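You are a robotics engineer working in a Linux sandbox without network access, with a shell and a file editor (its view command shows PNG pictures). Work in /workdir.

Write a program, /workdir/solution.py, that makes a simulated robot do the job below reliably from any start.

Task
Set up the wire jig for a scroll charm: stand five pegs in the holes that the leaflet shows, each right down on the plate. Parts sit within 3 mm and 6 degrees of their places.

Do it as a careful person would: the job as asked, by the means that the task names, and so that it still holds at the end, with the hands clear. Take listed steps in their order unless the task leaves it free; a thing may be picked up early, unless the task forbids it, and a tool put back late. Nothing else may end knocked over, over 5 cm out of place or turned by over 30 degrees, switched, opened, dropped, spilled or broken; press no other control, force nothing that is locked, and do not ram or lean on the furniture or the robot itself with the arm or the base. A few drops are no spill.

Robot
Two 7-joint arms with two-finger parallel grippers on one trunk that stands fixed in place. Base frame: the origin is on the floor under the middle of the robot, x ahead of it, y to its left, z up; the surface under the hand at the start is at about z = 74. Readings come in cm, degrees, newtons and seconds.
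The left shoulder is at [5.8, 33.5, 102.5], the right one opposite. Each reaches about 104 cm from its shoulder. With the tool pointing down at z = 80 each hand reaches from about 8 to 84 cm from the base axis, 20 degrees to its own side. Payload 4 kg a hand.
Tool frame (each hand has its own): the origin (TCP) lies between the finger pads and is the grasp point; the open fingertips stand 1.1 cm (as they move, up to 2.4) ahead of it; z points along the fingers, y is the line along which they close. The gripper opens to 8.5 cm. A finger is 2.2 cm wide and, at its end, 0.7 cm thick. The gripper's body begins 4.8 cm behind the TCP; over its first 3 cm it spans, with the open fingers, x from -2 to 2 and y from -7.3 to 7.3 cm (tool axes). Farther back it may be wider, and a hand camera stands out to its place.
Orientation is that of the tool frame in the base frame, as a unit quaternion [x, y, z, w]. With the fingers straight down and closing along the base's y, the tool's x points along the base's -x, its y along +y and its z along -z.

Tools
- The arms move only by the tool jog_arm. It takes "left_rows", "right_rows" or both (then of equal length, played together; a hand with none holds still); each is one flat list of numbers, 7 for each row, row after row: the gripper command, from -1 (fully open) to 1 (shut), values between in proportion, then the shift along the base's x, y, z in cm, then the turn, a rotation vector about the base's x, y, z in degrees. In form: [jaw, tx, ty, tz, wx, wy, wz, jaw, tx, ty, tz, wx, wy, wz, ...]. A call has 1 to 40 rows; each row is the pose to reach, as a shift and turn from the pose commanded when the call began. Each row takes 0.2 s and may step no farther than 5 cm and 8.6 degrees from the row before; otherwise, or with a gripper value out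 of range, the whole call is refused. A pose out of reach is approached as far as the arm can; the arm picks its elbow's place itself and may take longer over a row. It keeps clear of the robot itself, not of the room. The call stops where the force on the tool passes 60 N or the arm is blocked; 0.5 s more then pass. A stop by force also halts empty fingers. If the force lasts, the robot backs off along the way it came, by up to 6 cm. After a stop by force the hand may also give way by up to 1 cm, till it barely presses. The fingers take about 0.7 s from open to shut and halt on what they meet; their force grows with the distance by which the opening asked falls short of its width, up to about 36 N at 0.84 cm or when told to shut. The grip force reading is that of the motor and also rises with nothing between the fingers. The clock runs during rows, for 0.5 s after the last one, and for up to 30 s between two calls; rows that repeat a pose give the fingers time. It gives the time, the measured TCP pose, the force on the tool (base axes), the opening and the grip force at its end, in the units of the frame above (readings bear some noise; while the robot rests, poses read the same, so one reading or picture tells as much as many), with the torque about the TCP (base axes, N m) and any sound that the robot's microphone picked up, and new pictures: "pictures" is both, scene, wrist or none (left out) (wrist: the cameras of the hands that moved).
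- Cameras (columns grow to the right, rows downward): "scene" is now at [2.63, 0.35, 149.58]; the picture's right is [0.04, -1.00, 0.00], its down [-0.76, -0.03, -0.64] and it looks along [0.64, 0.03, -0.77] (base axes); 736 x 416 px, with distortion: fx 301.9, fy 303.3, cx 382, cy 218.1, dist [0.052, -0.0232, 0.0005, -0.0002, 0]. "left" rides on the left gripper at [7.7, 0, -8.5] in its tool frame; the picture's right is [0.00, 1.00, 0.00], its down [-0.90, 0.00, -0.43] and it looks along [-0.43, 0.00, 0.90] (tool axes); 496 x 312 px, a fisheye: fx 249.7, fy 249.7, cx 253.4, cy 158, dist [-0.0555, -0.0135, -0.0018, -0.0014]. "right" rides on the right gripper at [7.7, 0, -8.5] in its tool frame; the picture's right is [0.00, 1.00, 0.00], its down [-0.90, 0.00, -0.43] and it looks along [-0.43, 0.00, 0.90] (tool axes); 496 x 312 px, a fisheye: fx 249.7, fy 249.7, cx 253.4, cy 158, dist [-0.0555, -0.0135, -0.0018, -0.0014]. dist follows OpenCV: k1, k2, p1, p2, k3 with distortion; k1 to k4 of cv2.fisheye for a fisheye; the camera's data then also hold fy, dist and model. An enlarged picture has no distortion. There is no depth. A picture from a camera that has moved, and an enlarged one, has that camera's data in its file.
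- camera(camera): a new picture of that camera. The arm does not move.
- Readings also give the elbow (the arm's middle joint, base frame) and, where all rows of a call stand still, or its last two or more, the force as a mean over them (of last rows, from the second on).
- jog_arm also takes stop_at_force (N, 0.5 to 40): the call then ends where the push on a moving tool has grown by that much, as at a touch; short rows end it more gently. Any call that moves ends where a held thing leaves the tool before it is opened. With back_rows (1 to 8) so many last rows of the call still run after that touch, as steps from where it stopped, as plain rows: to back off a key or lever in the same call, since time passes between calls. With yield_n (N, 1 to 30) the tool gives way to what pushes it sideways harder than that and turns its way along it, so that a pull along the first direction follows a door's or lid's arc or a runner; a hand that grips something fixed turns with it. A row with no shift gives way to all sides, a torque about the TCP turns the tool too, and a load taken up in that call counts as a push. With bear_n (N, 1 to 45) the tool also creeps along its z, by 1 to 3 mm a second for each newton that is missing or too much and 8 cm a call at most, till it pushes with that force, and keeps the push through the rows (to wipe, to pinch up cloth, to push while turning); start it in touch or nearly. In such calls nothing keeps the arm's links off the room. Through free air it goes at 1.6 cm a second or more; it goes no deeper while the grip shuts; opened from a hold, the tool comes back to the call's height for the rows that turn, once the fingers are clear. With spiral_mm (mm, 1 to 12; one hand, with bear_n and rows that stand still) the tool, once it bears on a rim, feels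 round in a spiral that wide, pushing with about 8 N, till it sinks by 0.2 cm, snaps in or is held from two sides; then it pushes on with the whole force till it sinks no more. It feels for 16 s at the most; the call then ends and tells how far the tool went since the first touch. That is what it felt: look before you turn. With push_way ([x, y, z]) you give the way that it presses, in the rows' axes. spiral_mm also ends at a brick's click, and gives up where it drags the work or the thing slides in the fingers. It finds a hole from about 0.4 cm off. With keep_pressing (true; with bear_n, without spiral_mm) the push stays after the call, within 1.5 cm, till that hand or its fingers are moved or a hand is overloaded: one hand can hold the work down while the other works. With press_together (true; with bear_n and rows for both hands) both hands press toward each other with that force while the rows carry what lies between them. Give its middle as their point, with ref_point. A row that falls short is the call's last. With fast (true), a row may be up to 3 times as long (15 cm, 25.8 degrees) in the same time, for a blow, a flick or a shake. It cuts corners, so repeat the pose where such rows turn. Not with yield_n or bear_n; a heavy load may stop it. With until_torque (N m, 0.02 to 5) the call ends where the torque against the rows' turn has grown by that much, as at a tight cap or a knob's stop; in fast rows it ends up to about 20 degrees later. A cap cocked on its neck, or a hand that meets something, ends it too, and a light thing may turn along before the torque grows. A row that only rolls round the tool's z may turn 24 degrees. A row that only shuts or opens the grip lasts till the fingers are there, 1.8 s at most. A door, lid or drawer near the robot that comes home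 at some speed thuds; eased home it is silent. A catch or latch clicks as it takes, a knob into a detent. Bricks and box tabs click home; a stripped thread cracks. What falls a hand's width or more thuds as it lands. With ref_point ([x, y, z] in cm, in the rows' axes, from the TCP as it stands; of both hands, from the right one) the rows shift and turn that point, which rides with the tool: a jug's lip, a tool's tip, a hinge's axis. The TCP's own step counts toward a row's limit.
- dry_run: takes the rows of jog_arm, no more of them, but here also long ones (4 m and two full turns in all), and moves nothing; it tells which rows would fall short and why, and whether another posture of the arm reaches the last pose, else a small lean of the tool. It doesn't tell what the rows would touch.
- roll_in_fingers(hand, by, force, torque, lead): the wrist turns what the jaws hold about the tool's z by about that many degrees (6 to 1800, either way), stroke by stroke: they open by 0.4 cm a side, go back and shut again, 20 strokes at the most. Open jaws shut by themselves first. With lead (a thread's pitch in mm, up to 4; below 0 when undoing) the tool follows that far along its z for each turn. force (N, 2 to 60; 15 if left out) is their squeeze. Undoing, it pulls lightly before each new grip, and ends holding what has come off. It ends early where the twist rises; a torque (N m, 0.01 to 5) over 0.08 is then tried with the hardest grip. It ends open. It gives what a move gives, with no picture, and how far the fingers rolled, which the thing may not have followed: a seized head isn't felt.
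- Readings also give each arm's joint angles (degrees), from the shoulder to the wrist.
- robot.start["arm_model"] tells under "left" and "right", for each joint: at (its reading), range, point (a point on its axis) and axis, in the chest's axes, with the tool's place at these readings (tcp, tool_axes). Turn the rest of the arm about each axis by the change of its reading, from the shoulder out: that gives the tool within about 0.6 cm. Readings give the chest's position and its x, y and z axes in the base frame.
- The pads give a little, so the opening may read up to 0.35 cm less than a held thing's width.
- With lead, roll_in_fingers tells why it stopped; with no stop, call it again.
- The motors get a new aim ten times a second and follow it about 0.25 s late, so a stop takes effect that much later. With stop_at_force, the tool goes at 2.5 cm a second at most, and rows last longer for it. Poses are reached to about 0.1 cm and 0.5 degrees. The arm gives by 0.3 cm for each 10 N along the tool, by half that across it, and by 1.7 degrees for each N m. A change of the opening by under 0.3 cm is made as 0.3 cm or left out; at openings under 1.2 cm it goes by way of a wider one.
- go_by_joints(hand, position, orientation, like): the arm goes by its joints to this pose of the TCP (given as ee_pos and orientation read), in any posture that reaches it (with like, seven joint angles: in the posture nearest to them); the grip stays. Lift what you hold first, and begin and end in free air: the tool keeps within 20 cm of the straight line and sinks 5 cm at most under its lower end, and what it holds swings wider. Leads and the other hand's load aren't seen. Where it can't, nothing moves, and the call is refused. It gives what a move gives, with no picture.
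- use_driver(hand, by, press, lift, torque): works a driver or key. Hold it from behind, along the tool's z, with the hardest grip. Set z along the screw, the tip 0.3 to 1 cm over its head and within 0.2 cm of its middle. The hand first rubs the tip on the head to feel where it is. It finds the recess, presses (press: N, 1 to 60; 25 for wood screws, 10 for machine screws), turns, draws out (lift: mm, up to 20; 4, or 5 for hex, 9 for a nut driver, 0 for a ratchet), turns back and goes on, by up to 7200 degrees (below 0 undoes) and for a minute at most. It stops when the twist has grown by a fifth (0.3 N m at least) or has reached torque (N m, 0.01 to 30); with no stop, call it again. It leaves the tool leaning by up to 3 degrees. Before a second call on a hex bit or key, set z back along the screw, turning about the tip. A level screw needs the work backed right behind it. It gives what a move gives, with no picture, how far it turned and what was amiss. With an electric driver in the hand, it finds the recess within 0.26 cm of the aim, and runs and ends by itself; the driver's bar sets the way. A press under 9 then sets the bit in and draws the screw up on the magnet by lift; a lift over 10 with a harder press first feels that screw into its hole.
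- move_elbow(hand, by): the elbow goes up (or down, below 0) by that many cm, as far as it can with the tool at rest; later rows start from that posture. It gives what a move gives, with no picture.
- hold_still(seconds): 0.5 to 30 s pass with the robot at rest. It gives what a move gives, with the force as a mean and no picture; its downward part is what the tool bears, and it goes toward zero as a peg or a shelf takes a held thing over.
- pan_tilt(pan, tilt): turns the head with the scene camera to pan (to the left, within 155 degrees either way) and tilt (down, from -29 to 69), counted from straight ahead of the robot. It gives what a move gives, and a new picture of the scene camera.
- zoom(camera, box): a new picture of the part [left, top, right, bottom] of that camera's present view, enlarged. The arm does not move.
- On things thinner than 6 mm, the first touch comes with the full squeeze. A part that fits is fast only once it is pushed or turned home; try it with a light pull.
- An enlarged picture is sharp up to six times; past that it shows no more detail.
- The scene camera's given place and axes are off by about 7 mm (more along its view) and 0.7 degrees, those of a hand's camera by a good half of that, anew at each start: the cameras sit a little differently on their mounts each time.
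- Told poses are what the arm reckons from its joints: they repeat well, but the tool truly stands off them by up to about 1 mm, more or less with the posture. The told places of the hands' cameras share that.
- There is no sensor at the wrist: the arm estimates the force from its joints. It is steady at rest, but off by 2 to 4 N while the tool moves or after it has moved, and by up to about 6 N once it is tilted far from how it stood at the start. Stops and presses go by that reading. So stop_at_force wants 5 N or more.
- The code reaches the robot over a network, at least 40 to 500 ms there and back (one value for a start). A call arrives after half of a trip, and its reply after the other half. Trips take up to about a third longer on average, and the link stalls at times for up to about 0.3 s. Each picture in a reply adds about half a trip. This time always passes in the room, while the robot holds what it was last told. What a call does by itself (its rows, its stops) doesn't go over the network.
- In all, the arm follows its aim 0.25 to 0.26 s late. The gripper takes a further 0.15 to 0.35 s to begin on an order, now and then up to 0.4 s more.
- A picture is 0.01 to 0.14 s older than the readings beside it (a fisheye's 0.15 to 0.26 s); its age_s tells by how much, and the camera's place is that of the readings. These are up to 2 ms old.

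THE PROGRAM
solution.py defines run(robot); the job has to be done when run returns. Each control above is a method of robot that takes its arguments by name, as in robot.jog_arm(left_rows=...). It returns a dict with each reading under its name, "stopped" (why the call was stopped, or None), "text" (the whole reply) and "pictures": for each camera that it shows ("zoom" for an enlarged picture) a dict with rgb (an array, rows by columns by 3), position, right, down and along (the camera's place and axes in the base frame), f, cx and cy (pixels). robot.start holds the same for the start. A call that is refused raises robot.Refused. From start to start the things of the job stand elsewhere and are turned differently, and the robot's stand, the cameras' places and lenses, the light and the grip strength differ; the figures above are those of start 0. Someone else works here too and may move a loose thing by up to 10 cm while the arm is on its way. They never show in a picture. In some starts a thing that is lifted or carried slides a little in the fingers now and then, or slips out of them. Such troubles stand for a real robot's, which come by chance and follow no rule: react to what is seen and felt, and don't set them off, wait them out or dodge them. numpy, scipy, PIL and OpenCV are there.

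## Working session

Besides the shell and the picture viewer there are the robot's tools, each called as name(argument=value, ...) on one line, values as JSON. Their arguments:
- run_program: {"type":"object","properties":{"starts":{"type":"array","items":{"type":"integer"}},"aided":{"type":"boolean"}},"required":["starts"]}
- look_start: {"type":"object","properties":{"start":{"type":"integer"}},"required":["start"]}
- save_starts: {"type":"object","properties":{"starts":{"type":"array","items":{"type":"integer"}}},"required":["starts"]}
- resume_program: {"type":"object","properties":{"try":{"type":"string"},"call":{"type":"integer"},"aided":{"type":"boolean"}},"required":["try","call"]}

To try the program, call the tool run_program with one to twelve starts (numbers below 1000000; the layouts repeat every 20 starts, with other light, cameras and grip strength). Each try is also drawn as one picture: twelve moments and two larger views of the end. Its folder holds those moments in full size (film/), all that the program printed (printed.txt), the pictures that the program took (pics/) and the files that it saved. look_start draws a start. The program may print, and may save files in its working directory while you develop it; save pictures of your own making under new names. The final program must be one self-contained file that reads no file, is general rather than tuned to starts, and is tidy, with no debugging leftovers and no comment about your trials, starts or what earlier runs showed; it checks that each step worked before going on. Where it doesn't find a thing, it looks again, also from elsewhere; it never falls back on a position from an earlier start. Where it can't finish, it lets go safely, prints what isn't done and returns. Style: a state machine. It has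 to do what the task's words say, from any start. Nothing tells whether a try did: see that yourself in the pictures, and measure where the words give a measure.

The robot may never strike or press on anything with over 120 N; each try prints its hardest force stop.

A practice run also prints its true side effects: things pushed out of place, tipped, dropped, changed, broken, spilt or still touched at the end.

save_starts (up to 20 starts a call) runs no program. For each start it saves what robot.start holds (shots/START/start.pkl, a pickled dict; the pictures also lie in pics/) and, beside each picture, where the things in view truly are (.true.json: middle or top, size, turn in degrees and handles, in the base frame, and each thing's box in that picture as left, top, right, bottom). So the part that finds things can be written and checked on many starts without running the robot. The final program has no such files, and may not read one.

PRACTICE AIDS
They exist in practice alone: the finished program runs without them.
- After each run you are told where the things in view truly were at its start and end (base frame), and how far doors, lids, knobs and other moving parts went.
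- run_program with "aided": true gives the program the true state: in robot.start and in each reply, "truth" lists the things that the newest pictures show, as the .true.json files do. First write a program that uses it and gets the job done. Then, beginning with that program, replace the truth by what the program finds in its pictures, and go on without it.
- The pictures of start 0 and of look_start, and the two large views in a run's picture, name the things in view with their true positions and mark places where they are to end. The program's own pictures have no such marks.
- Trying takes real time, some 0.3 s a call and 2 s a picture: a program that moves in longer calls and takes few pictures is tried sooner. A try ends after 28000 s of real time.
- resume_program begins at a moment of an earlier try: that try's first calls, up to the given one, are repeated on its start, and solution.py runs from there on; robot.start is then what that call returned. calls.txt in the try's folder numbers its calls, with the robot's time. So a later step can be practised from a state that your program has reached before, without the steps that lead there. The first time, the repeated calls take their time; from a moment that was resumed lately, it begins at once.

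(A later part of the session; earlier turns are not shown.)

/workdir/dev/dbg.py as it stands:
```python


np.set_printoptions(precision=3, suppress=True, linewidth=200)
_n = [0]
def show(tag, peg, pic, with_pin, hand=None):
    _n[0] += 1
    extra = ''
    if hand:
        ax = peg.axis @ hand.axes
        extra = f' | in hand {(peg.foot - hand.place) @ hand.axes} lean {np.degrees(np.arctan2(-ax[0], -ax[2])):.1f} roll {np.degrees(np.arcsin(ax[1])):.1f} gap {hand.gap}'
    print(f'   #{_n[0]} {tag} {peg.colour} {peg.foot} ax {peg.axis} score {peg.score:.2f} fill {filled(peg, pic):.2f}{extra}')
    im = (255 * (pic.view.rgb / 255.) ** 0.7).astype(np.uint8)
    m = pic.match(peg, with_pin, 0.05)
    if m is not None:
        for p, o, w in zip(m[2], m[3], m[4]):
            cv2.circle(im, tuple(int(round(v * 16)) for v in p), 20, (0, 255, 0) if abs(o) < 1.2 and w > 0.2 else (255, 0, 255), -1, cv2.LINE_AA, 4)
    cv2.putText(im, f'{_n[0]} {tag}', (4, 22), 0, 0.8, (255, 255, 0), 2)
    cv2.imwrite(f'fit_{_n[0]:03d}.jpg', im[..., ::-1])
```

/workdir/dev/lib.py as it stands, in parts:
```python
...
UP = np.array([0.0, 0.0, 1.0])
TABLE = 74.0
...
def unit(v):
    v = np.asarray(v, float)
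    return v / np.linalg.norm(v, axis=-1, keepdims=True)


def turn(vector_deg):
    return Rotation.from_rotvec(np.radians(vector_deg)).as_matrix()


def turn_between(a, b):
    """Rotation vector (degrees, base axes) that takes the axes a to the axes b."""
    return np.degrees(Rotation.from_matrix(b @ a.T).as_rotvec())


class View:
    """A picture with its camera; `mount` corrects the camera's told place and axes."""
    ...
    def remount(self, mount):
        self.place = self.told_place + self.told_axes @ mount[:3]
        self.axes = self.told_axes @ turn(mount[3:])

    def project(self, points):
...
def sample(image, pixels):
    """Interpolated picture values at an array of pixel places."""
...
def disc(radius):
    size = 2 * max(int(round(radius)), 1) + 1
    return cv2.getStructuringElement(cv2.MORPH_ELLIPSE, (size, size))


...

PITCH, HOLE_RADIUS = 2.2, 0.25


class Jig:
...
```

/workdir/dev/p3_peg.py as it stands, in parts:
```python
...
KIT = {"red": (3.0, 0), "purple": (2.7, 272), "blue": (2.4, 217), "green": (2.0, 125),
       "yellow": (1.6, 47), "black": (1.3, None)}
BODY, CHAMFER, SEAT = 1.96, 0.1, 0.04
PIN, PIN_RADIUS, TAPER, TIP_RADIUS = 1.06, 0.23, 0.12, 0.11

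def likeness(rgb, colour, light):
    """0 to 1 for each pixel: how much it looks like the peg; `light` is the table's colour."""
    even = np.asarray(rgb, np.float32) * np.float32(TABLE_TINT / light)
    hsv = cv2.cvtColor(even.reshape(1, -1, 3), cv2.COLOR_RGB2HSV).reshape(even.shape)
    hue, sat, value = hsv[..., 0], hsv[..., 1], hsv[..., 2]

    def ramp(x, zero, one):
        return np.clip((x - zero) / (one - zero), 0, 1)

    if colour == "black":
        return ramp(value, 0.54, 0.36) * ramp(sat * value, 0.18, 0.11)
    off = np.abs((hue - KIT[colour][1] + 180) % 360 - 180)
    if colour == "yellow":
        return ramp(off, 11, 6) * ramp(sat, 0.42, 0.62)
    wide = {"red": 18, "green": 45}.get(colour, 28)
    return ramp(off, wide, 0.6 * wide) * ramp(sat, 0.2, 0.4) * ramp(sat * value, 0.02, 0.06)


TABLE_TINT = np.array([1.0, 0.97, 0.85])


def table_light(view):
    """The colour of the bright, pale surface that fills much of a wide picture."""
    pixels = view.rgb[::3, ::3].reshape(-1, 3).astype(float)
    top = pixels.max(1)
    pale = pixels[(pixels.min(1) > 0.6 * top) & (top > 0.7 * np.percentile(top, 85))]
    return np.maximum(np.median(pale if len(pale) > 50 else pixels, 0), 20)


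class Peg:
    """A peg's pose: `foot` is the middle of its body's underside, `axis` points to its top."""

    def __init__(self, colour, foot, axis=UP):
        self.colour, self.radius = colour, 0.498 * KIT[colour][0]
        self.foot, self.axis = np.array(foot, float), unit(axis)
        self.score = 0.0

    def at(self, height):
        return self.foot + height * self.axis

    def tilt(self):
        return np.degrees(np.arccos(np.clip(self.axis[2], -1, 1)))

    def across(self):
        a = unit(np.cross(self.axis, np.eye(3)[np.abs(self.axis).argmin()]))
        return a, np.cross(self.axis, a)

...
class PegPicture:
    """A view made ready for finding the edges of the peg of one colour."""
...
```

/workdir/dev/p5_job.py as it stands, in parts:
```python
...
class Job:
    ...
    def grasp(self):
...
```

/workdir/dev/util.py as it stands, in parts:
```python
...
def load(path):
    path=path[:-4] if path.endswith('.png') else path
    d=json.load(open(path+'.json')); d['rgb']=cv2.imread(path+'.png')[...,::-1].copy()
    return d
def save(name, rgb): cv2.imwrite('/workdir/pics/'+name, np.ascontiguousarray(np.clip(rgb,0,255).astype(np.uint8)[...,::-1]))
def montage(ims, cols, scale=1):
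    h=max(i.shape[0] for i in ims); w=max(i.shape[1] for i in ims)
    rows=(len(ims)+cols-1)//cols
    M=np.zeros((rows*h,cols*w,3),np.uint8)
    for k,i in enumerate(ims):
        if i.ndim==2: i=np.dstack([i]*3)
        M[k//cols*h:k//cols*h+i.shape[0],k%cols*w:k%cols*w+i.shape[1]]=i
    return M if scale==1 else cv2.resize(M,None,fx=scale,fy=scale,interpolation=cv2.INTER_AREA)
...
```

View /workdir/runs/009_start0/prof4.4.png

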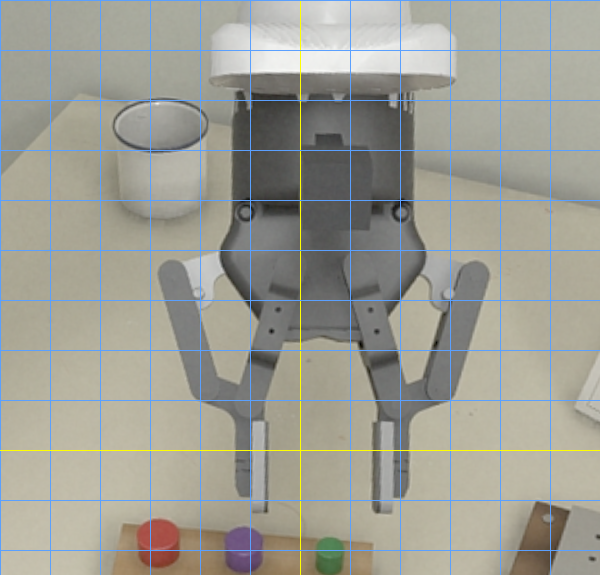

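View /workdir/runs/009_start0/profside.png

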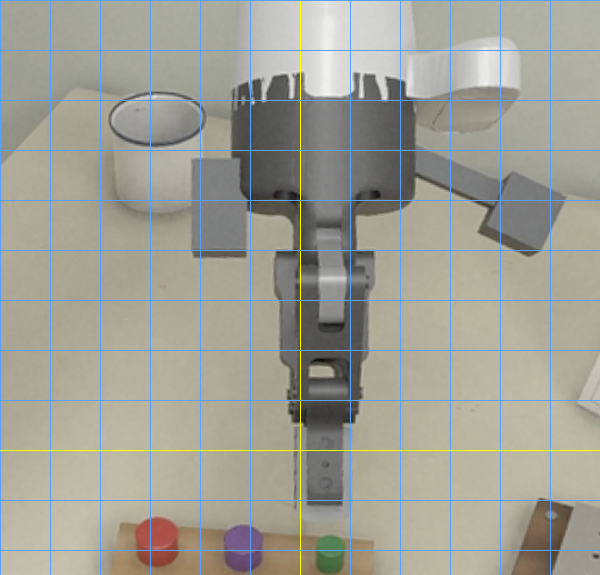

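```bash
cd /workdir; ls runs runs/007_start0 | head -40 | tr '\n' ' '; echo; ls runs/007_start0/pics | head -12 | tr '\n' ' '; python3 - <<'E'
import json,glob
fs=sorted(glob.glob('/workdir/runs/007_start0/pics/*.json'))
for f in fs:
    if 'true' in f: continue
    d=json.load(open(f))
    if int(f.split('/')[-1][:3]) in range(8,16): print(f.split('/')[-1],{k:d[k] for k in ('position','along','f','cx','cy')})
f=glob.glob('/workdir/shots/0/**/*scene*.true.json',recursive=True)[0]
d=json.load(open(f)); 
for t in d: print(str(t)[:260])
E
```

```text
runs: 002_start1 003_start0 004_start1 004_start10 004_start2 004_start3 004_start4 004_start5 004_start6 004_start7 004_start8 004_start9 005_start0 006_start0 007_start0 008_start0 009_start0  runs/007_start0: calls.txt film film.png fit_001.jpg fit_002.jpg fit_003.jpg fit_004.jpg fit_005.jpg fit_006.jpg fit_007.jpg fit_008.jpg fit_009.jpg fit_010.jpg fit_011.jpg fit_012.jpg fit_013.jpg fit_014.jpg fit_015.jpg fit_016.jpg fit_017.jpg 
000_left.json 000_left.png 000_right.json 000_right.png 000_scene.json 000_scene.png 003_scene.json 003_scene.png 004_zoom.json 004_zoom.png 005_zoom.json 005_zoom.png 010_left.json {'position': [54.61, 8.42, 93.22], 'along': [0.6474, -0.2942, -0.703], 'f': 249.7, 'cx': 253.4, 'cy': 158.0}
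011_zoom.json {'position': [54.61, 8.42, 93.23], 'along': [0.6475, -0.2942, -0.703], 'f': 730.8, 'cx': 252.6, 'cy': 244.5}
013_zoom.json {'position': [57.78, 1.31, 97.06], 'along': [0.5079, -0.0086, -0.8613], 'f': 730.1, 'cx': 242.4, 'cy': 244.3}
time_s
things
```

```bash
cd /workdir; python3 - <<'E'
import json,glob
f=glob.glob('/workdir/shots/0/**/*scene*.true.json',recursive=True)[0]
d=json.load(open(f))['things']
for t in (d if isinstance(d,list) else d.items()): print(str(t)[:230])
for s in range(20):
    f=glob.glob(f'/workdir/shots/{s}/**/*scene*.true.json',recursive=True)[0]
    d=json.load(open(f))['things']
    it=d if isinstance(d,list) else [dict(v,name=k) for k,v in d.items()]
    print(s,[(t['name'][:8],[round(v) for v in t.get('middle',t.get('top',t.get('centre',[0])))]) for t in it if 'peg' not in t['name'] and 'jig' not in t['name']])
E
```

```text
{'name': 'red jig peg', 'centre': [61.6, -32.8, 76.3], 'size': [3.0, 3.0, 3.0], 'yaw': -107.0, 'tilt': 0, 'foot_top_z': [74.7, 77.8], 'box': [488, 221, 499, 233]}
{'name': 'blue jig peg', 'centre': [65.8, 25.7, 76.3], 'size': [2.4, 2.4, 3.0], 'yaw': -120.0, 'tilt': 0, 'foot_top_z': [74.7, 77.8], 'box': [304, 207, 313, 216]}
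{'name': 'green jig peg', 'centre': [65.1, -21.3, 76.3], 'size': [2.0, 2.0, 3.0], 'yaw': -107.0, 'tilt': 0, 'foot_top_z': [74.7, 77.8], 'box': [451, 213, 458, 222]}
{'name': 'yellow jig peg', 'centre': [68.8, 30.9, 76.3], 'size': [1.6, 1.6, 3.0], 'yaw': -120.0, 'tilt': 0, 'foot_top_z': [74.7, 77.8], 'box': [292, 200, 297, 208]}
{'name': 'black jig peg', 'centre': [62.8, 20.5, 76.3], 'size': [1.3, 1.3, 3.0], 'yaw': -120.0, 'tilt': 0, 'foot_top_z': [74.7, 77.8], 'box': [320, 216, 325, 222]}
{'name': 'purple jig peg', 'centre': [63.3, -27.0, 76.3], 'size': [2.7, 2.7, 3.0], 'yaw': -107.0, 'tilt': 0, 'foot_top_z': [74.7, 77.8], 'box': [468, 217, 478, 227]}
{'name': 'peg block', 'centre': [63.3, -27.0, 74.9], 'size': [18.0, 5.0, 1.8], 'yaw': -107.0, 'tilt': 0, 'foot_top_z': [74.0, 75.8], 'box': [442, 212, 503, 241]}
{'name': 'peg block', 'centre': [65.8, 25.7, 74.9], 'size': [18.0, 5.0, 1.8], 'yaw': -120.0, 'tilt': 0, 'foot_top_z': [74.0, 75.8], 'box': [283, 198, 336, 234]}
0 []
1 []
2 []
3 []
4 []
5 []
6 []
7 []
8 []
9 []
10 []
11 []
12 []
13 []
14 [('leaflet', [90, 6, 87])]
15 []
16 []
17 []
18 []
19 []
```

```bash
cd /workdir/dev; cat > t10.py <<'E'
from lib import *
from util import *
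ims=[]
for s in range(20):
    f=[p for p in glob.glob(f'/workdir/shots/{s}/**/*scene*.png',recursive=True)][0]
    v=View(load(f))
    X,Y=np.meshgrid(np.arange(115,40,-0.5),np.arange(75,-75,-0.5),indexing='ij')
    im=sample(v.rgb,v.project(np.dstack([X,Y,0*X+74]))).astype(np.uint8).copy()
    for y in (-40,40): cv2.line(im,(int((75-y)*2),0),(int((75-y)*2),149),(255,0,0),1)
    cv2.line(im,(0,int((115-76)*2)),(299,int((115-76)*2)),(255,0,0),1)
    ims.append(im)
save('m.png',montage(ims,4))
E
python3 t10.py
```

```text
(no output)
```

View /workdir/pics/m.png

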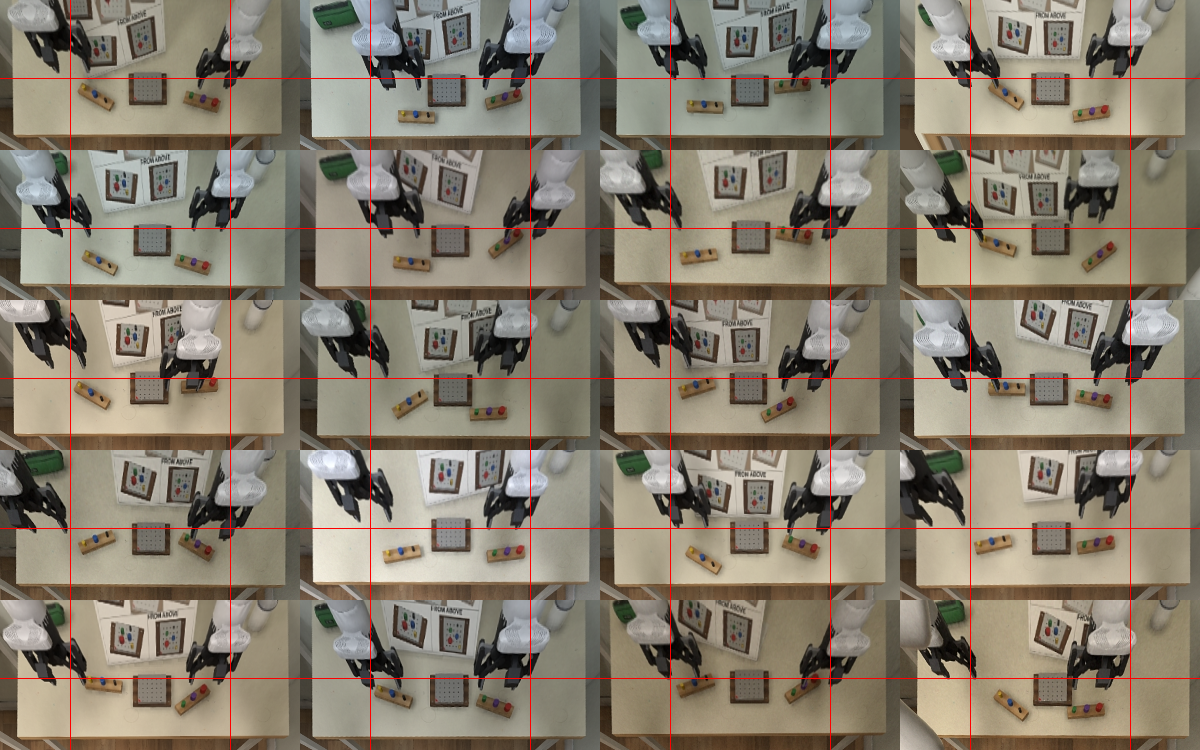

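```bash
cd /workdir/dev; cp -r /workdir/dev /workdir/dev_old1
cat > p2_hand.py <<'E'


HIGH = 83.3  # At this height of the TCP, the hand and a held peg pass over all pegs.


def tool_axes(yaw, lean):
    """Fingers down, leaning `lean` degrees away from the camera's side, turned by `yaw`."""
    return turn([0, 0, yaw]) @ turn([0, -lean, 0]) @ np.diag([-1.0, 1.0, -1.0])


def fingertip(gap):
    """How far the fingertips stand ahead of the TCP at this opening."""
    return float(np.interp(gap, [0, 3, 5, 7, 8.5], [2.4, 2.35, 2.1, 1.65, 1.1]))


def hand_points(gap):
    """Points all over the gripper, its camera and the wrist, in the tool frame."""
    inner, tip = gap / 2, fingertip(gap)
    parts = [((-1.1, inner, tip - 3.7), (1.1, inner + 0.7, tip), 0.6),
             ((-0.8, inner + 1.0, tip - 4.0), (0.8, inner + 1.3, tip - 0.6), 0.8),
             ((-1.5, inner, tip - 5.4), (1.5, inner + 3.0, tip - 3.9), 1.5),
             ((-2.0, 0.0, -8.0), (2.0, inner + 4.4, -4.8), 1.7),
             ((-5.5, 0.0, -12.0), (9.0, 1.6, -7.9), 1.7),
             ((-3.8, 0.0, -16.0), (3.8, 3.2, -10.0), 2.0)]
    half = np.concatenate([np.reshape(np.meshgrid(*[np.linspace(a, b, int(np.ceil((b - a) / step)) + 1)
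                                                    for a, b in zip(low, high)]), (3, -1)).T
                           for low, high, step in parts])
    return np.concatenate([half, half * [1, -1, 1]])


def zoom_on(robot, camera, view, point, half_wide, half_high):
    """An enlarged picture that reaches so many cm to each side of a point."""
    h, w = view.rgb.shape[:2]
    half = np.array([half_wide, half_high]) * view.fx / np.linalg.norm(point - view.place)
    half = np.clip(half, 15, [w / 2 - 1, h / 2 - 1])
    middle = np.clip(view.project(point), half, np.array([w - 1, h - 1]) - half)
    box = [int(round(v)) for v in (*(middle - half), *(middle + half))]
    return robot.zoom(camera=camera, box=box)["pictures"]["zoom"]


class Head:
    """The scene camera."""

    def __init__(self, robot):
        self.robot = robot
        self.mount = np.zeros(6)

    def aim(self, pan, tilt):
        self.lens = View(self.robot.pan_tilt(pan=pan, tilt=tilt)["pictures"]["scene"])
        self.light = table_light(self.lens)

    def zoom(self, point, half):
        return View(zoom_on(self.robot, "scene", self.lens, point, half, 0.56 * half), self.mount)


class Hand:
    """One arm with its gripper and camera. `grip` is the held peg in the tool frame."""

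    def __init__(self, robot, name):
        self.robot, self.name = robot, name
        self.side = 1 if name == "left" else -1
        self.jaw, self.grip, self.jig = -1.0, None, None
        self.mount = np.zeros(6)
        self.note(robot.start)
        self.lens = View(robot.start["pictures"][name])
        self.light = table_light(self.lens)
        self.eye = (self.lens.told_place - self.place) @ self.axes
        self.eye_axes = self.axes.T @ self.lens.told_axes

    def note(self, reply):
        self.place = np.array(reply[self.name + "_ee_pos"], float)
        self.axes = Rotation.from_quat(reply[self.name + "_orientation"]).as_matrix()
        self.gap = reply[self.name + "_finger_gap"]
        self.stopped = reply.get("stopped")
        if self.stopped: print('   stop', self.name, self.place, self.gap, self.stopped[:110])  #DBG

    def jog(self, rows, **options):
        flat = [float(v) for row in rows for v in row]
        self.note(self.robot.jog_arm(**{self.name + "_rows": flat}, **options))
        return not self.stopped

    def row(self, place, axes):
        return np.array([*(place - self.place), *turn_between(self.axes, axes)])

    def move(self, place, axes=None, step=3.0, **options):
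        """Go along a straight line, starting and ending gently; False if the move was stopped."""
        whole = self.row(place, self.axes if axes is None else axes)
        count = 1.3 * max(np.linalg.norm(whole[:3]) / step, np.linalg.norm(whole[3:]) / 7.5, 0.5)
        t = np.linspace(0, 1, min(int(np.ceil(count)), 39) + 1)[1:]
        shares = [*(0.5 * t + 0.5 * t * t * (3 - 2 * t)), 1.0]
        return self.jog([[self.jaw, *(share * whole)] for share in shares], **options)

    def rise(self, by, step=1.5):
        return self.move(self.place + by * UP, step=step)

    def set_gap(self, gap):
        self.jaw = float(np.clip(1 - gap / 4.25, -1, 1))
        self.jog([[self.jaw, 0, 0, 0, 0, 0, 0]] * 2)

    def attitude(self, axes):
        """Yaw, within the half turn each way round the middle of the wrist's range, and lean."""
        yaw = np.degrees(np.arctan2(-axes[0, 1], axes[1, 1]))
        return wrap(yaw - 65 * self.side) + 65 * self.side, np.degrees(np.arctan2(-axes[2, 0], -axes[2, 2]))

    def route(self, place, axes):
        """Poses that lead over everything on the table to a pose; big turns are made near the robot."""
        start, end = self.attitude(self.axes), self.attitude(axes)
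        poses = [(np.maximum(self.place, [-np.inf, -np.inf, HIGH]), self.axes)]
        if abs(end[0] - start[0]) > 70:
            near = np.array([56, 18 * self.side, HIGH if self.grip else HIGH + 7])
            poses += [(near, tool_axes(*attitude)) for attitude in np.linspace(start, end, 4)]
        return poses + [(np.maximum(place, [-np.inf, -np.inf, HIGH]), axes), (np.asarray(place, float), axes)]

    def travel(self, place, axes):
        """Follow the route to a pose; False if the hand was stopped."""
        for waypoint, way_axes in self.route(place, axes):
            there = np.abs(self.row(waypoint, way_axes)) < [0.15, 0.15, 0.15, 0.8, 0.8, 0.8]
            if not there.all() and not self.move(waypoint, way_axes):
                return False
        return True

    def reaches(self, place, axes):
        rows = [float(v) for pose in self.route(place, axes) for v in (self.jaw, *self.row(*pose))]
        try:
            return "fall short" not in self.robot.dry_run(**{self.name + "_rows": rows})["text"]
        except self.robot.Refused:
            return False

    def park(self):
        """Stand aside, out of the other hand's way and the head's view."""
        place = np.array([42.0, 42.0 * self.side, 100.0])
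        for _ in range(3):
            if np.linalg.norm(self.place - place) > 2 and self.travel(place, tool_axes(0, 0)):
                return

    def face(self, point, yaw, lean, distance):
        """Bring the camera this far from a point, looking at it."""
        axes = tool_axes(yaw, lean)
        self.jaw = -1.0 if self.place[2] > HIGH - 0.5 else self.jaw
        self.travel(point - axes @ (self.eye + distance * self.eye_axes[:, 2]), axes)

    def seen(self, picture):
        """A view of this hand's camera. Its place is steadier than the readings, so take the pose from it."""
        view = View(picture, self.mount)
        self.axes = view.told_axes @ self.eye_axes.T
        self.place = view.told_place - self.axes @ self.eye
        return view

    def look(self):
        return self.seen(self.robot.camera(camera=self.name)["pictures"][self.name])

    def zoom(self, point, half):
        self.lens.told_place = self.place + self.axes @ self.eye
        self.lens.told_axes = self.axes @ self.eye_axes
        self.lens.remount(self.mount)
        return self.seen(zoom_on(self.robot, self.name, self.lens, point, half, half))

    def picture(self, colour, point, half):
        """A close picture for fitting a peg, which leaves out what the fingers hide."""
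        view = self.zoom(point, half)
        place, axes, gap = self.place, self.axes, self.gap

        def hidden(points):
            line = points[:, None] + unit(points - view.place)[:, None] * np.arange(-14, 2, 0.1)[:, None]
            local = (line - place) @ axes
            x, y, z = np.abs(local[..., 0]), np.abs(local[..., 1]), local[..., 2]
            return ((x < 1.15) & (y > gap / 2 - 0.06) & (y < gap / 2 + 0.8) & (z < fingertip(gap) + 0.05)).any(1)

        return PegPicture(view, colour, self.light, hidden)

    def held(self):
        return self.grip.out_of(self.place, self.axes)
E
python3 - <<'E'
import re
p='/workdir/dev/p1_view.py'; s=open(p).read()
s=s.replace('''def turn(vector_deg):''','''def wrap(degrees):
    return (degrees + 180) % 360 - 180


def heading_of(v):
    return float(np.degrees(np.arctan2(v[1], v[0])))


def turn(vector_deg):''')
open(p,'w').write(s)
p='/workdir/dev/p3_peg.py'; s=open(p).read()
s=s.replace('''        self.score = 0.0

''','''        self.score = self.fill = 0.0

''')
s=s.replace('''    def across(self):''','''    def lowest(self):
        """Height of the peg's lowest point."""
        drop = np.sqrt(max(1 - self.axis[2]**2, 0))
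        return min(self.at(h)[2] - r * drop for h, r in ((-PIN, TIP_RADIUS), (0, self.radius), (BODY, self.radius)))

    def into(self, place, axes):
        return Peg(self.colour, (self.foot - place) @ axes, self.axis @ axes)

    def out_of(self, place, axes):
        return Peg(self.colour, place + axes @ self.foot, axes @ self.axis)

    def across(self):''')
s=s.replace('''off = np.abs((hue - KIT[colour][1] + 180) % 360 - 180)''','''off = np.abs(wrap(hue - KIT[colour][1]))''')
open(p,'w').write(s)
E
cat > p5_room.py <<'E'


def wooden_blocks(view, light):
    """The blocks that hold the pegs, as boxes: middle, heading, half sizes and top."""
    step, top = 0.25, TABLE + 1.8
    x, y = np.meshgrid(np.arange(49, 88, step), np.arange(-55, 55, step))
    wood = np.ones(x.shape, bool)
    for z in (TABLE, top):
        hue, sat, value = hsv_of(sample(view.rgb, view.project(np.dstack([x, y, z + 0 * x]))), light)
        wood &= (np.abs(hue - 31) < 11) & (sat > 0.36) & (value > 0.45)
    wood = cv2.morphologyEx(wood.astype(np.uint8), cv2.MORPH_OPEN, disc(1))
    count, labels = cv2.connectedComponents(cv2.morphologyEx(wood, cv2.MORPH_CLOSE, disc(6)))
    boxes = []
    for i in range(1, count):
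        middle, size, heading = cv2.minAreaRect(np.stack([x[labels == i], y[labels == i]], 1).astype(np.float32))
        if min(size) > 3.5:
            boxes.append((np.array(middle), heading, np.array(size) / 2 + step, top))
    return boxes


def box_distance(points, box):
    middle, heading, half, top = box
    local = np.abs((points[..., :2] - middle) @ turn([0, 0, heading])[:2, :2]) - half
    return outside(np.concatenate([local, points[..., 2:] - top], -1))


def outside(excess):
    """Signed distance to a solid, from how far a point lies beyond each of its faces."""
    return np.linalg.norm(np.maximum(excess, 0), axis=-1) + np.minimum(excess.max(-1), 0)


class Room:
    """What stands on the table: the jig, the blocks and upright pegs."""

    def __init__(self, jig, blocks, pegs):
        self.blocks, self.pegs = blocks, pegs
        self.boxes = blocks + [(jig.middle[:2], jig.heading, np.array(half), jig.middle[2] - down)
                               for half, down in ((PLATE_HALF, 0.0), (BASE_HALF, PLATE_THICKNESS))]

    def clearance(self, points):
        gaps = [points[:, 2] - TABLE] + [box_distance(points, box) for box in self.boxes]
        for peg in self.pegs:
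            aside = np.linalg.norm(points[:, :2] - peg.foot[:2], axis=1) - peg.radius - 0.1
            gaps.append(outside(np.stack([aside, points[:, 2] - peg.foot[2] - BODY], 1)))
        return float(np.min(gaps))


LEAN = 25.0  # The lean of the tool at which it best holds an upright peg.
LEAN_RANGE, SETTING_RANGE = (-60, 37), (12, 38)
SPARE_GAP = 1.6


def upright_lean(grip):
    """The lean of the tool at which the peg with this pose in the tool frame is upright."""
    return float(np.degrees(np.arctan2(-grip.axis[0], -grip.axis[2])))


def finger_room(grip):
    """How far the fingertips stay above the underside of a peg that they hold across."""
    corners = np.array([[x, 0, fingertip(2 * grip.radius)] for x in (-1.1, 1.1)])
    return float(((corners - grip.foot) @ grip.axis).min())


def can_set(grip):
    """Whether a peg held like this can go straight into the jig."""
    return (abs(grip.axis[1]) < 0.2 and SETTING_RANGE[0] <= upright_lean(grip) <= SETTING_RANGE[1]
            and finger_room(grip) > -0.4)


class Grasp:
    """A way to take a peg. `direct` if it can then go straight into the jig."""

    def __init__(self, peg, yaw, lean):
        self.yaw, self.lean, self.axes = yaw, lean, tool_axes(yaw, lean)
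        grip = peg.into(np.zeros(3), self.axes)
        self.endwise = abs(grip.axis[1]) > 0.7
        self.width = BODY + PIN if self.endwise else 2 * peg.radius
        self.direct = not self.endwise and SETTING_RANGE[0] + 2 <= upright_lean(grip) <= SETTING_RANGE[1] - 2

    def place_for(self, peg, room):
        """The TCP's place for the deepest hold that the things round the peg allow, or None."""
        tip = fingertip(self.width)
        place = peg.at((BODY - PIN * self.endwise) / 2) - self.axes @ [0, 0, tip - 1]
        if self.direct:
            wanted = 0.33 if peg.tilt() < 60 else 0.0
            place = place + peg.axis * max(wanted - finger_room(peg.into(place, self.axes)), 0)
        points = np.concatenate([hand_points(self.width + spare) for spare in (0, SPARE_GAP)]) @ self.axes.T
        line = peg.at(np.arange(0.05, BODY - CHAMFER, 0.1)[:, None])
        while True:
            local = (line - place) @ self.axes
            if np.sum((np.abs(local[:, 0]) < 1.0) & (local[:, 2] < tip - 0.2)) < 4:
                return None
            lack = 0.15 - room.clearance(points + place)
            if lack <= 0:
                return place
            place = place + max(lack, 0.04) * UP


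def grasps(peg):
    """Ways to take a peg, the best first."""
    if peg.tilt() < 8:
        ways = [(yaw, lean) for lean in (LEAN, 16) for yaw in sorted(range(-90, 91, 15), key=abs)]
    elif peg.tilt() > 170:
        ways = [(yaw, lean) for lean in (-55, 35) for yaw in range(-180, 180, 30)]
    else:
        top = heading_of(peg.axis)
        ways = [(top, lean - peg.tilt()) for lean in (LEAN, 30, 35, 18)]
        ways += [(top + 180, lean + peg.tilt()) for lean in (LEAN, 15)]
        sides = (0, 180, 90, -90) if abs(peg.tilt() - 90) < 12 else (0, 180)
        ways += [(top + side, lean) for lean in (0, 15, -15, 30, -30, -45) for side in sides]
    found = [Grasp(peg, yaw, lean) for yaw, lean in ways if LEAN_RANGE[0] <= lean <= LEAN_RANGE[1]]
    return sorted(found, key=lambda grasp: (not grasp.direct, grasp.endwise))


def resting_poses(grip, side, room):
    """Tool poses that lay a held peg on bare table, first those from which it can be taken directly."""
    lean = min(range(LEAN_RANGE[0], LEAN_RANGE[1] + 1),
               key=lambda lean: abs((tool_axes(0, lean) @ grip.axis)[2]) + 0.002 * abs(lean))
    points = hand_points(2 * grip.radius + SPARE_GAP)
    spots = [np.array([x, y * side, TABLE]) for y in (6, 14, 22, 0, 30, 38) for x in (55, 58, 62, 68)]
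    spots = [spot for spot in spots if room.clearance(spot[None] + [0, 0, 50]) > 0
             and min(box_distance(spot, box) for box in room.boxes) > 4]
    for top in side * np.array([140, 115, 165, 90, 45, 0, -45, -90]):
        axes = tool_axes(top - heading_of(tool_axes(0, lean) @ grip.axis), lean)
        peg = grip.out_of(np.zeros(3), axes)
        for spot in spots:
            place = spot - [*peg.at(BODY / 2)[:2], min(peg.lowest(), (points @ axes.T)[:, 2].min() - 0.1)]
            lying = Peg(grip.colour, spot + grip.radius * UP, turn([0, 0, top]) @ [1, 0, 0])
            if room.clearance(points @ axes.T + place) > 0.05 and Grasp(lying, top, -55).place_for(lying, room) is not None:
                yield place, axes
E
python3 - <<'E'
p='/workdir/dev/p3_peg.py'; s=open(p).read()
old=s[s.index('def likeness'):s.index('    def ramp')]
new='''TABLE_TINT = np.array([1.0, 0.97, 0.85])


def hsv_of(rgb, light):
    """Hue, saturation and value in an even light; `light` is the table's colour in the picture."""
    even = np.asarray(rgb, np.float32) * np.float32(TABLE_TINT / light)
    return np.moveaxis(cv2.cvtColor(even.reshape(1, -1, 3), cv2.COLOR_RGB2HSV).reshape(even.shape), -1, 0)


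def likeness(rgb, colour, light):
    """0 to 1 for each pixel: how much it looks like the peg of this colour."""
    hue, sat, value = hsv_of(rgb, light)

'''
s=s.replace('''TABLE_TINT = np.array([1.0, 0.97, 0.85])


''','')
s=s.replace('\n\n'+old,'\n'+new)
open(p,'w').write(s)
p='/workdir/dev/p4_jig.py'; s=open(p).read()
s=s.replace('''PITCH, HOLE_RADIUS = 2.2, 0.25
''','''PITCH, HOLE_RADIUS = 2.2, 0.25
PLATE_HALF, BASE_HALF, PLATE_THICKNESS = (6.8, 6.8), (7.4, 9.5), 1.2
''')
open(p,'w').write(s)
E
sed -n 1,30p p3_peg.py
cat > build.sh <<'E'
cd /workdir/dev
cat p1_view.py p2_hand.py p3_peg.py p4_jig.py p5_room.py > lib.py
cat lib.py dbg.py p6_job.py > dev_solution.py
cat p0_head.py lib.py p6_job.py | grep -v '#DBG' > clean_solution.py
E
git mv 2>/dev/null; mv p5_job.py old_job.py; touch p6_job.py p0_head.py; bash build.sh
cat > t11.py <<'E'
from lib import *
from util import *
import re
ims=[]
for s in range(20):
    f=[p for p in glob.glob(f'/workdir/shots/{s}/**/*scene*.png',recursive=True)][0]
    v=View(load(f)); L=table_light(v)
    tr=[t for t in json.load(open(f[:-4]+'.true.json'))['things'] if t['name']=='peg block']
    print(s,[(np.round(b[0],1).tolist(),np.round(sorted(b[2]),1).tolist()) for b in wooden_blocks(v,L)],'|',[t['centre'][:2] for t in tr])
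E
python3 t11.py
```

```text
# The kit's pegs: diameter in cm and hue in degrees.
KIT = {"red": (3.0, 0), "purple": (2.7, 272), "blue": (2.4, 217), "green": (2.0, 125),
       "yellow": (1.6, 47), "black": (1.3, None)}
BODY, CHAMFER, SEAT = 1.96, 0.1, 0.04
PIN, PIN_RADIUS, TAPER, TIP_RADIUS = 1.06, 0.23, 0.12, 0.11

TABLE_TINT = np.array([1.0, 0.97, 0.85])


def hsv_of(rgb, light):
    """Hue, saturation and value in an even light; `light` is the table's colour in the picture."""
    even = np.asarray(rgb, np.float32) * np.float32(TABLE_TINT / light)
    return np.moveaxis(cv2.cvtColor(even.reshape(1, -1, 3), cv2.COLOR_RGB2HSV).reshape(even.shape), -1, 0)


def likeness(rgb, colour, light):
    """0 to 1 for each pixel: how much it looks like the peg of this colour."""
    hue, sat, value = hsv_of(rgb, light)

    def ramp(x, zero, one):
        return np.clip((x - zero) / (one - zero), 0, 1)

    if colour == "black":
        return ramp(value, 0.54, 0.36) * ramp(sat * value, 0.18, 0.11)
    off = np.abs(wrap(hue - KIT[colour][1]))
    if colour == "yellow":
        return ramp(off, 11, 6) * ramp(sat, 0.42, 0.62)
    wide = {"red": 18, "green": 45}.get(colour, 28)
0 [([63.6, -25.4], [2.8, 9.1]), ([65.8, 26.8], [2.7, 9.2])] | [[63.3, -27.0], [65.8, 25.7]]
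1 [([64.6, -26.3], [2.8, 9.1]), ([56.0, 16.7], [2.7, 9.2])] | [[56.8, 15.1], [65.2, -28.4]]
2 [([71.4, -20.7], [2.7, 9.1]), ([61.0, 22.4], [2.6, 9.0])] | [[61.5, 22.4], [72.3, -21.4]]
3 [([57.6, -20.2], [2.7, 9.2]), ([66.8, 21.8], [2.7, 9.2])] | [[57.6, -20.3], [66.5, 21.8]]
4 [([57.2, -20.9], [2.7, 9.1]), ([58.0, 24.9], [2.7, 8.9])] | [[57.7, -20.6], [58.2, 26.4]]
5 [([67.7, -27.3], [2.8, 9.2]), ([57.5, 19.1], [2.8, 9.2])] | [[68.7, -27.5], [58.4, 19.1]]
6 [([71.7, -21.6], [3.0, 9.3]), ([61.3, 25.4], [2.8, 9.3])] | [[60.2, 25.5], [71.0, -21.3]]
7 [([61.1, -24.0], [2.7, 9.2]), ([66.3, 25.9], [2.7, 9.0])] | [[60.9, -24.1], [66.5, 26.3]]
8 [([71.4, -28.7], [2.7, 4.6]), ([69.9, -17.7], [2.2, 4.0]), ([66.6, 28.7], [2.8, 9.2])] | [[66.2, 28.2], [70.9, -24.9]]
9 [([57.6, -18.7], [2.8, 9.3]), ([62.2, 20.0], [2.8, 9.3])] | [[58.1, -17.4], [62.8, 21.0]]
10 [([59.7, -13.9], [2.7, 9.0]), ([70.3, 26.3], [2.8, 9.2])] | [[59.3, -15.3], [69.9, 25.8]]
11 [([64.7, -21.2], [2.7, 9.2]), ([69.0, 19.2], [6.5, 11.6])] | [[64.7, -22.0], [70.1, 20.8]]
12 [([65.8, -22.7], [2.8, 9.2]), ([68.2, 26.4], [2.8, 9.2])] | [[68.1, 26.9], [66.0, -22.6]]
13 [([62.4, -27.3], [2.8, 9.4]), ([62.4, 23.9], [2.8, 9.4])] | [[60.6, -26.6], [60.7, 23.7]]
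14 [([65.8, -25.0], [2.8, 9.3]), ([59.3, 23.1], [2.7, 9.1])] | [[58.8, 22.7], [65.0, -25.4]]
15 [([66.7, -22.4], [2.8, 9.4]), ([67.0, 28.2], [2.8, 9.3])] | [[66.1, -21.6], [67.2, 28.7]]
16 [([64.6, -20.7], [2.8, 9.3]), ([71.9, 23.0], [2.8, 9.1])] | [[65.3, -19.9], [73.2, 23.9]]
17 [([61.4, -21.9], [2.9, 9.4]), ([66.0, 28.0], [2.8, 9.3])] | [[66.8, 27.2], [62.3, -22.4]]
18 [([69.9, -25.9], [2.9, 9.3]), ([71.4, 26.9], [2.9, 9.4])] | [[68.9, -26.1], [70.6, 26.1]]
19 [([58.8, -17.4], [3.2, 9.4]), ([61.7, 19.3], [2.8, 9.2])] | [[62.0, 20.4], [59.2, -16.4]]
```

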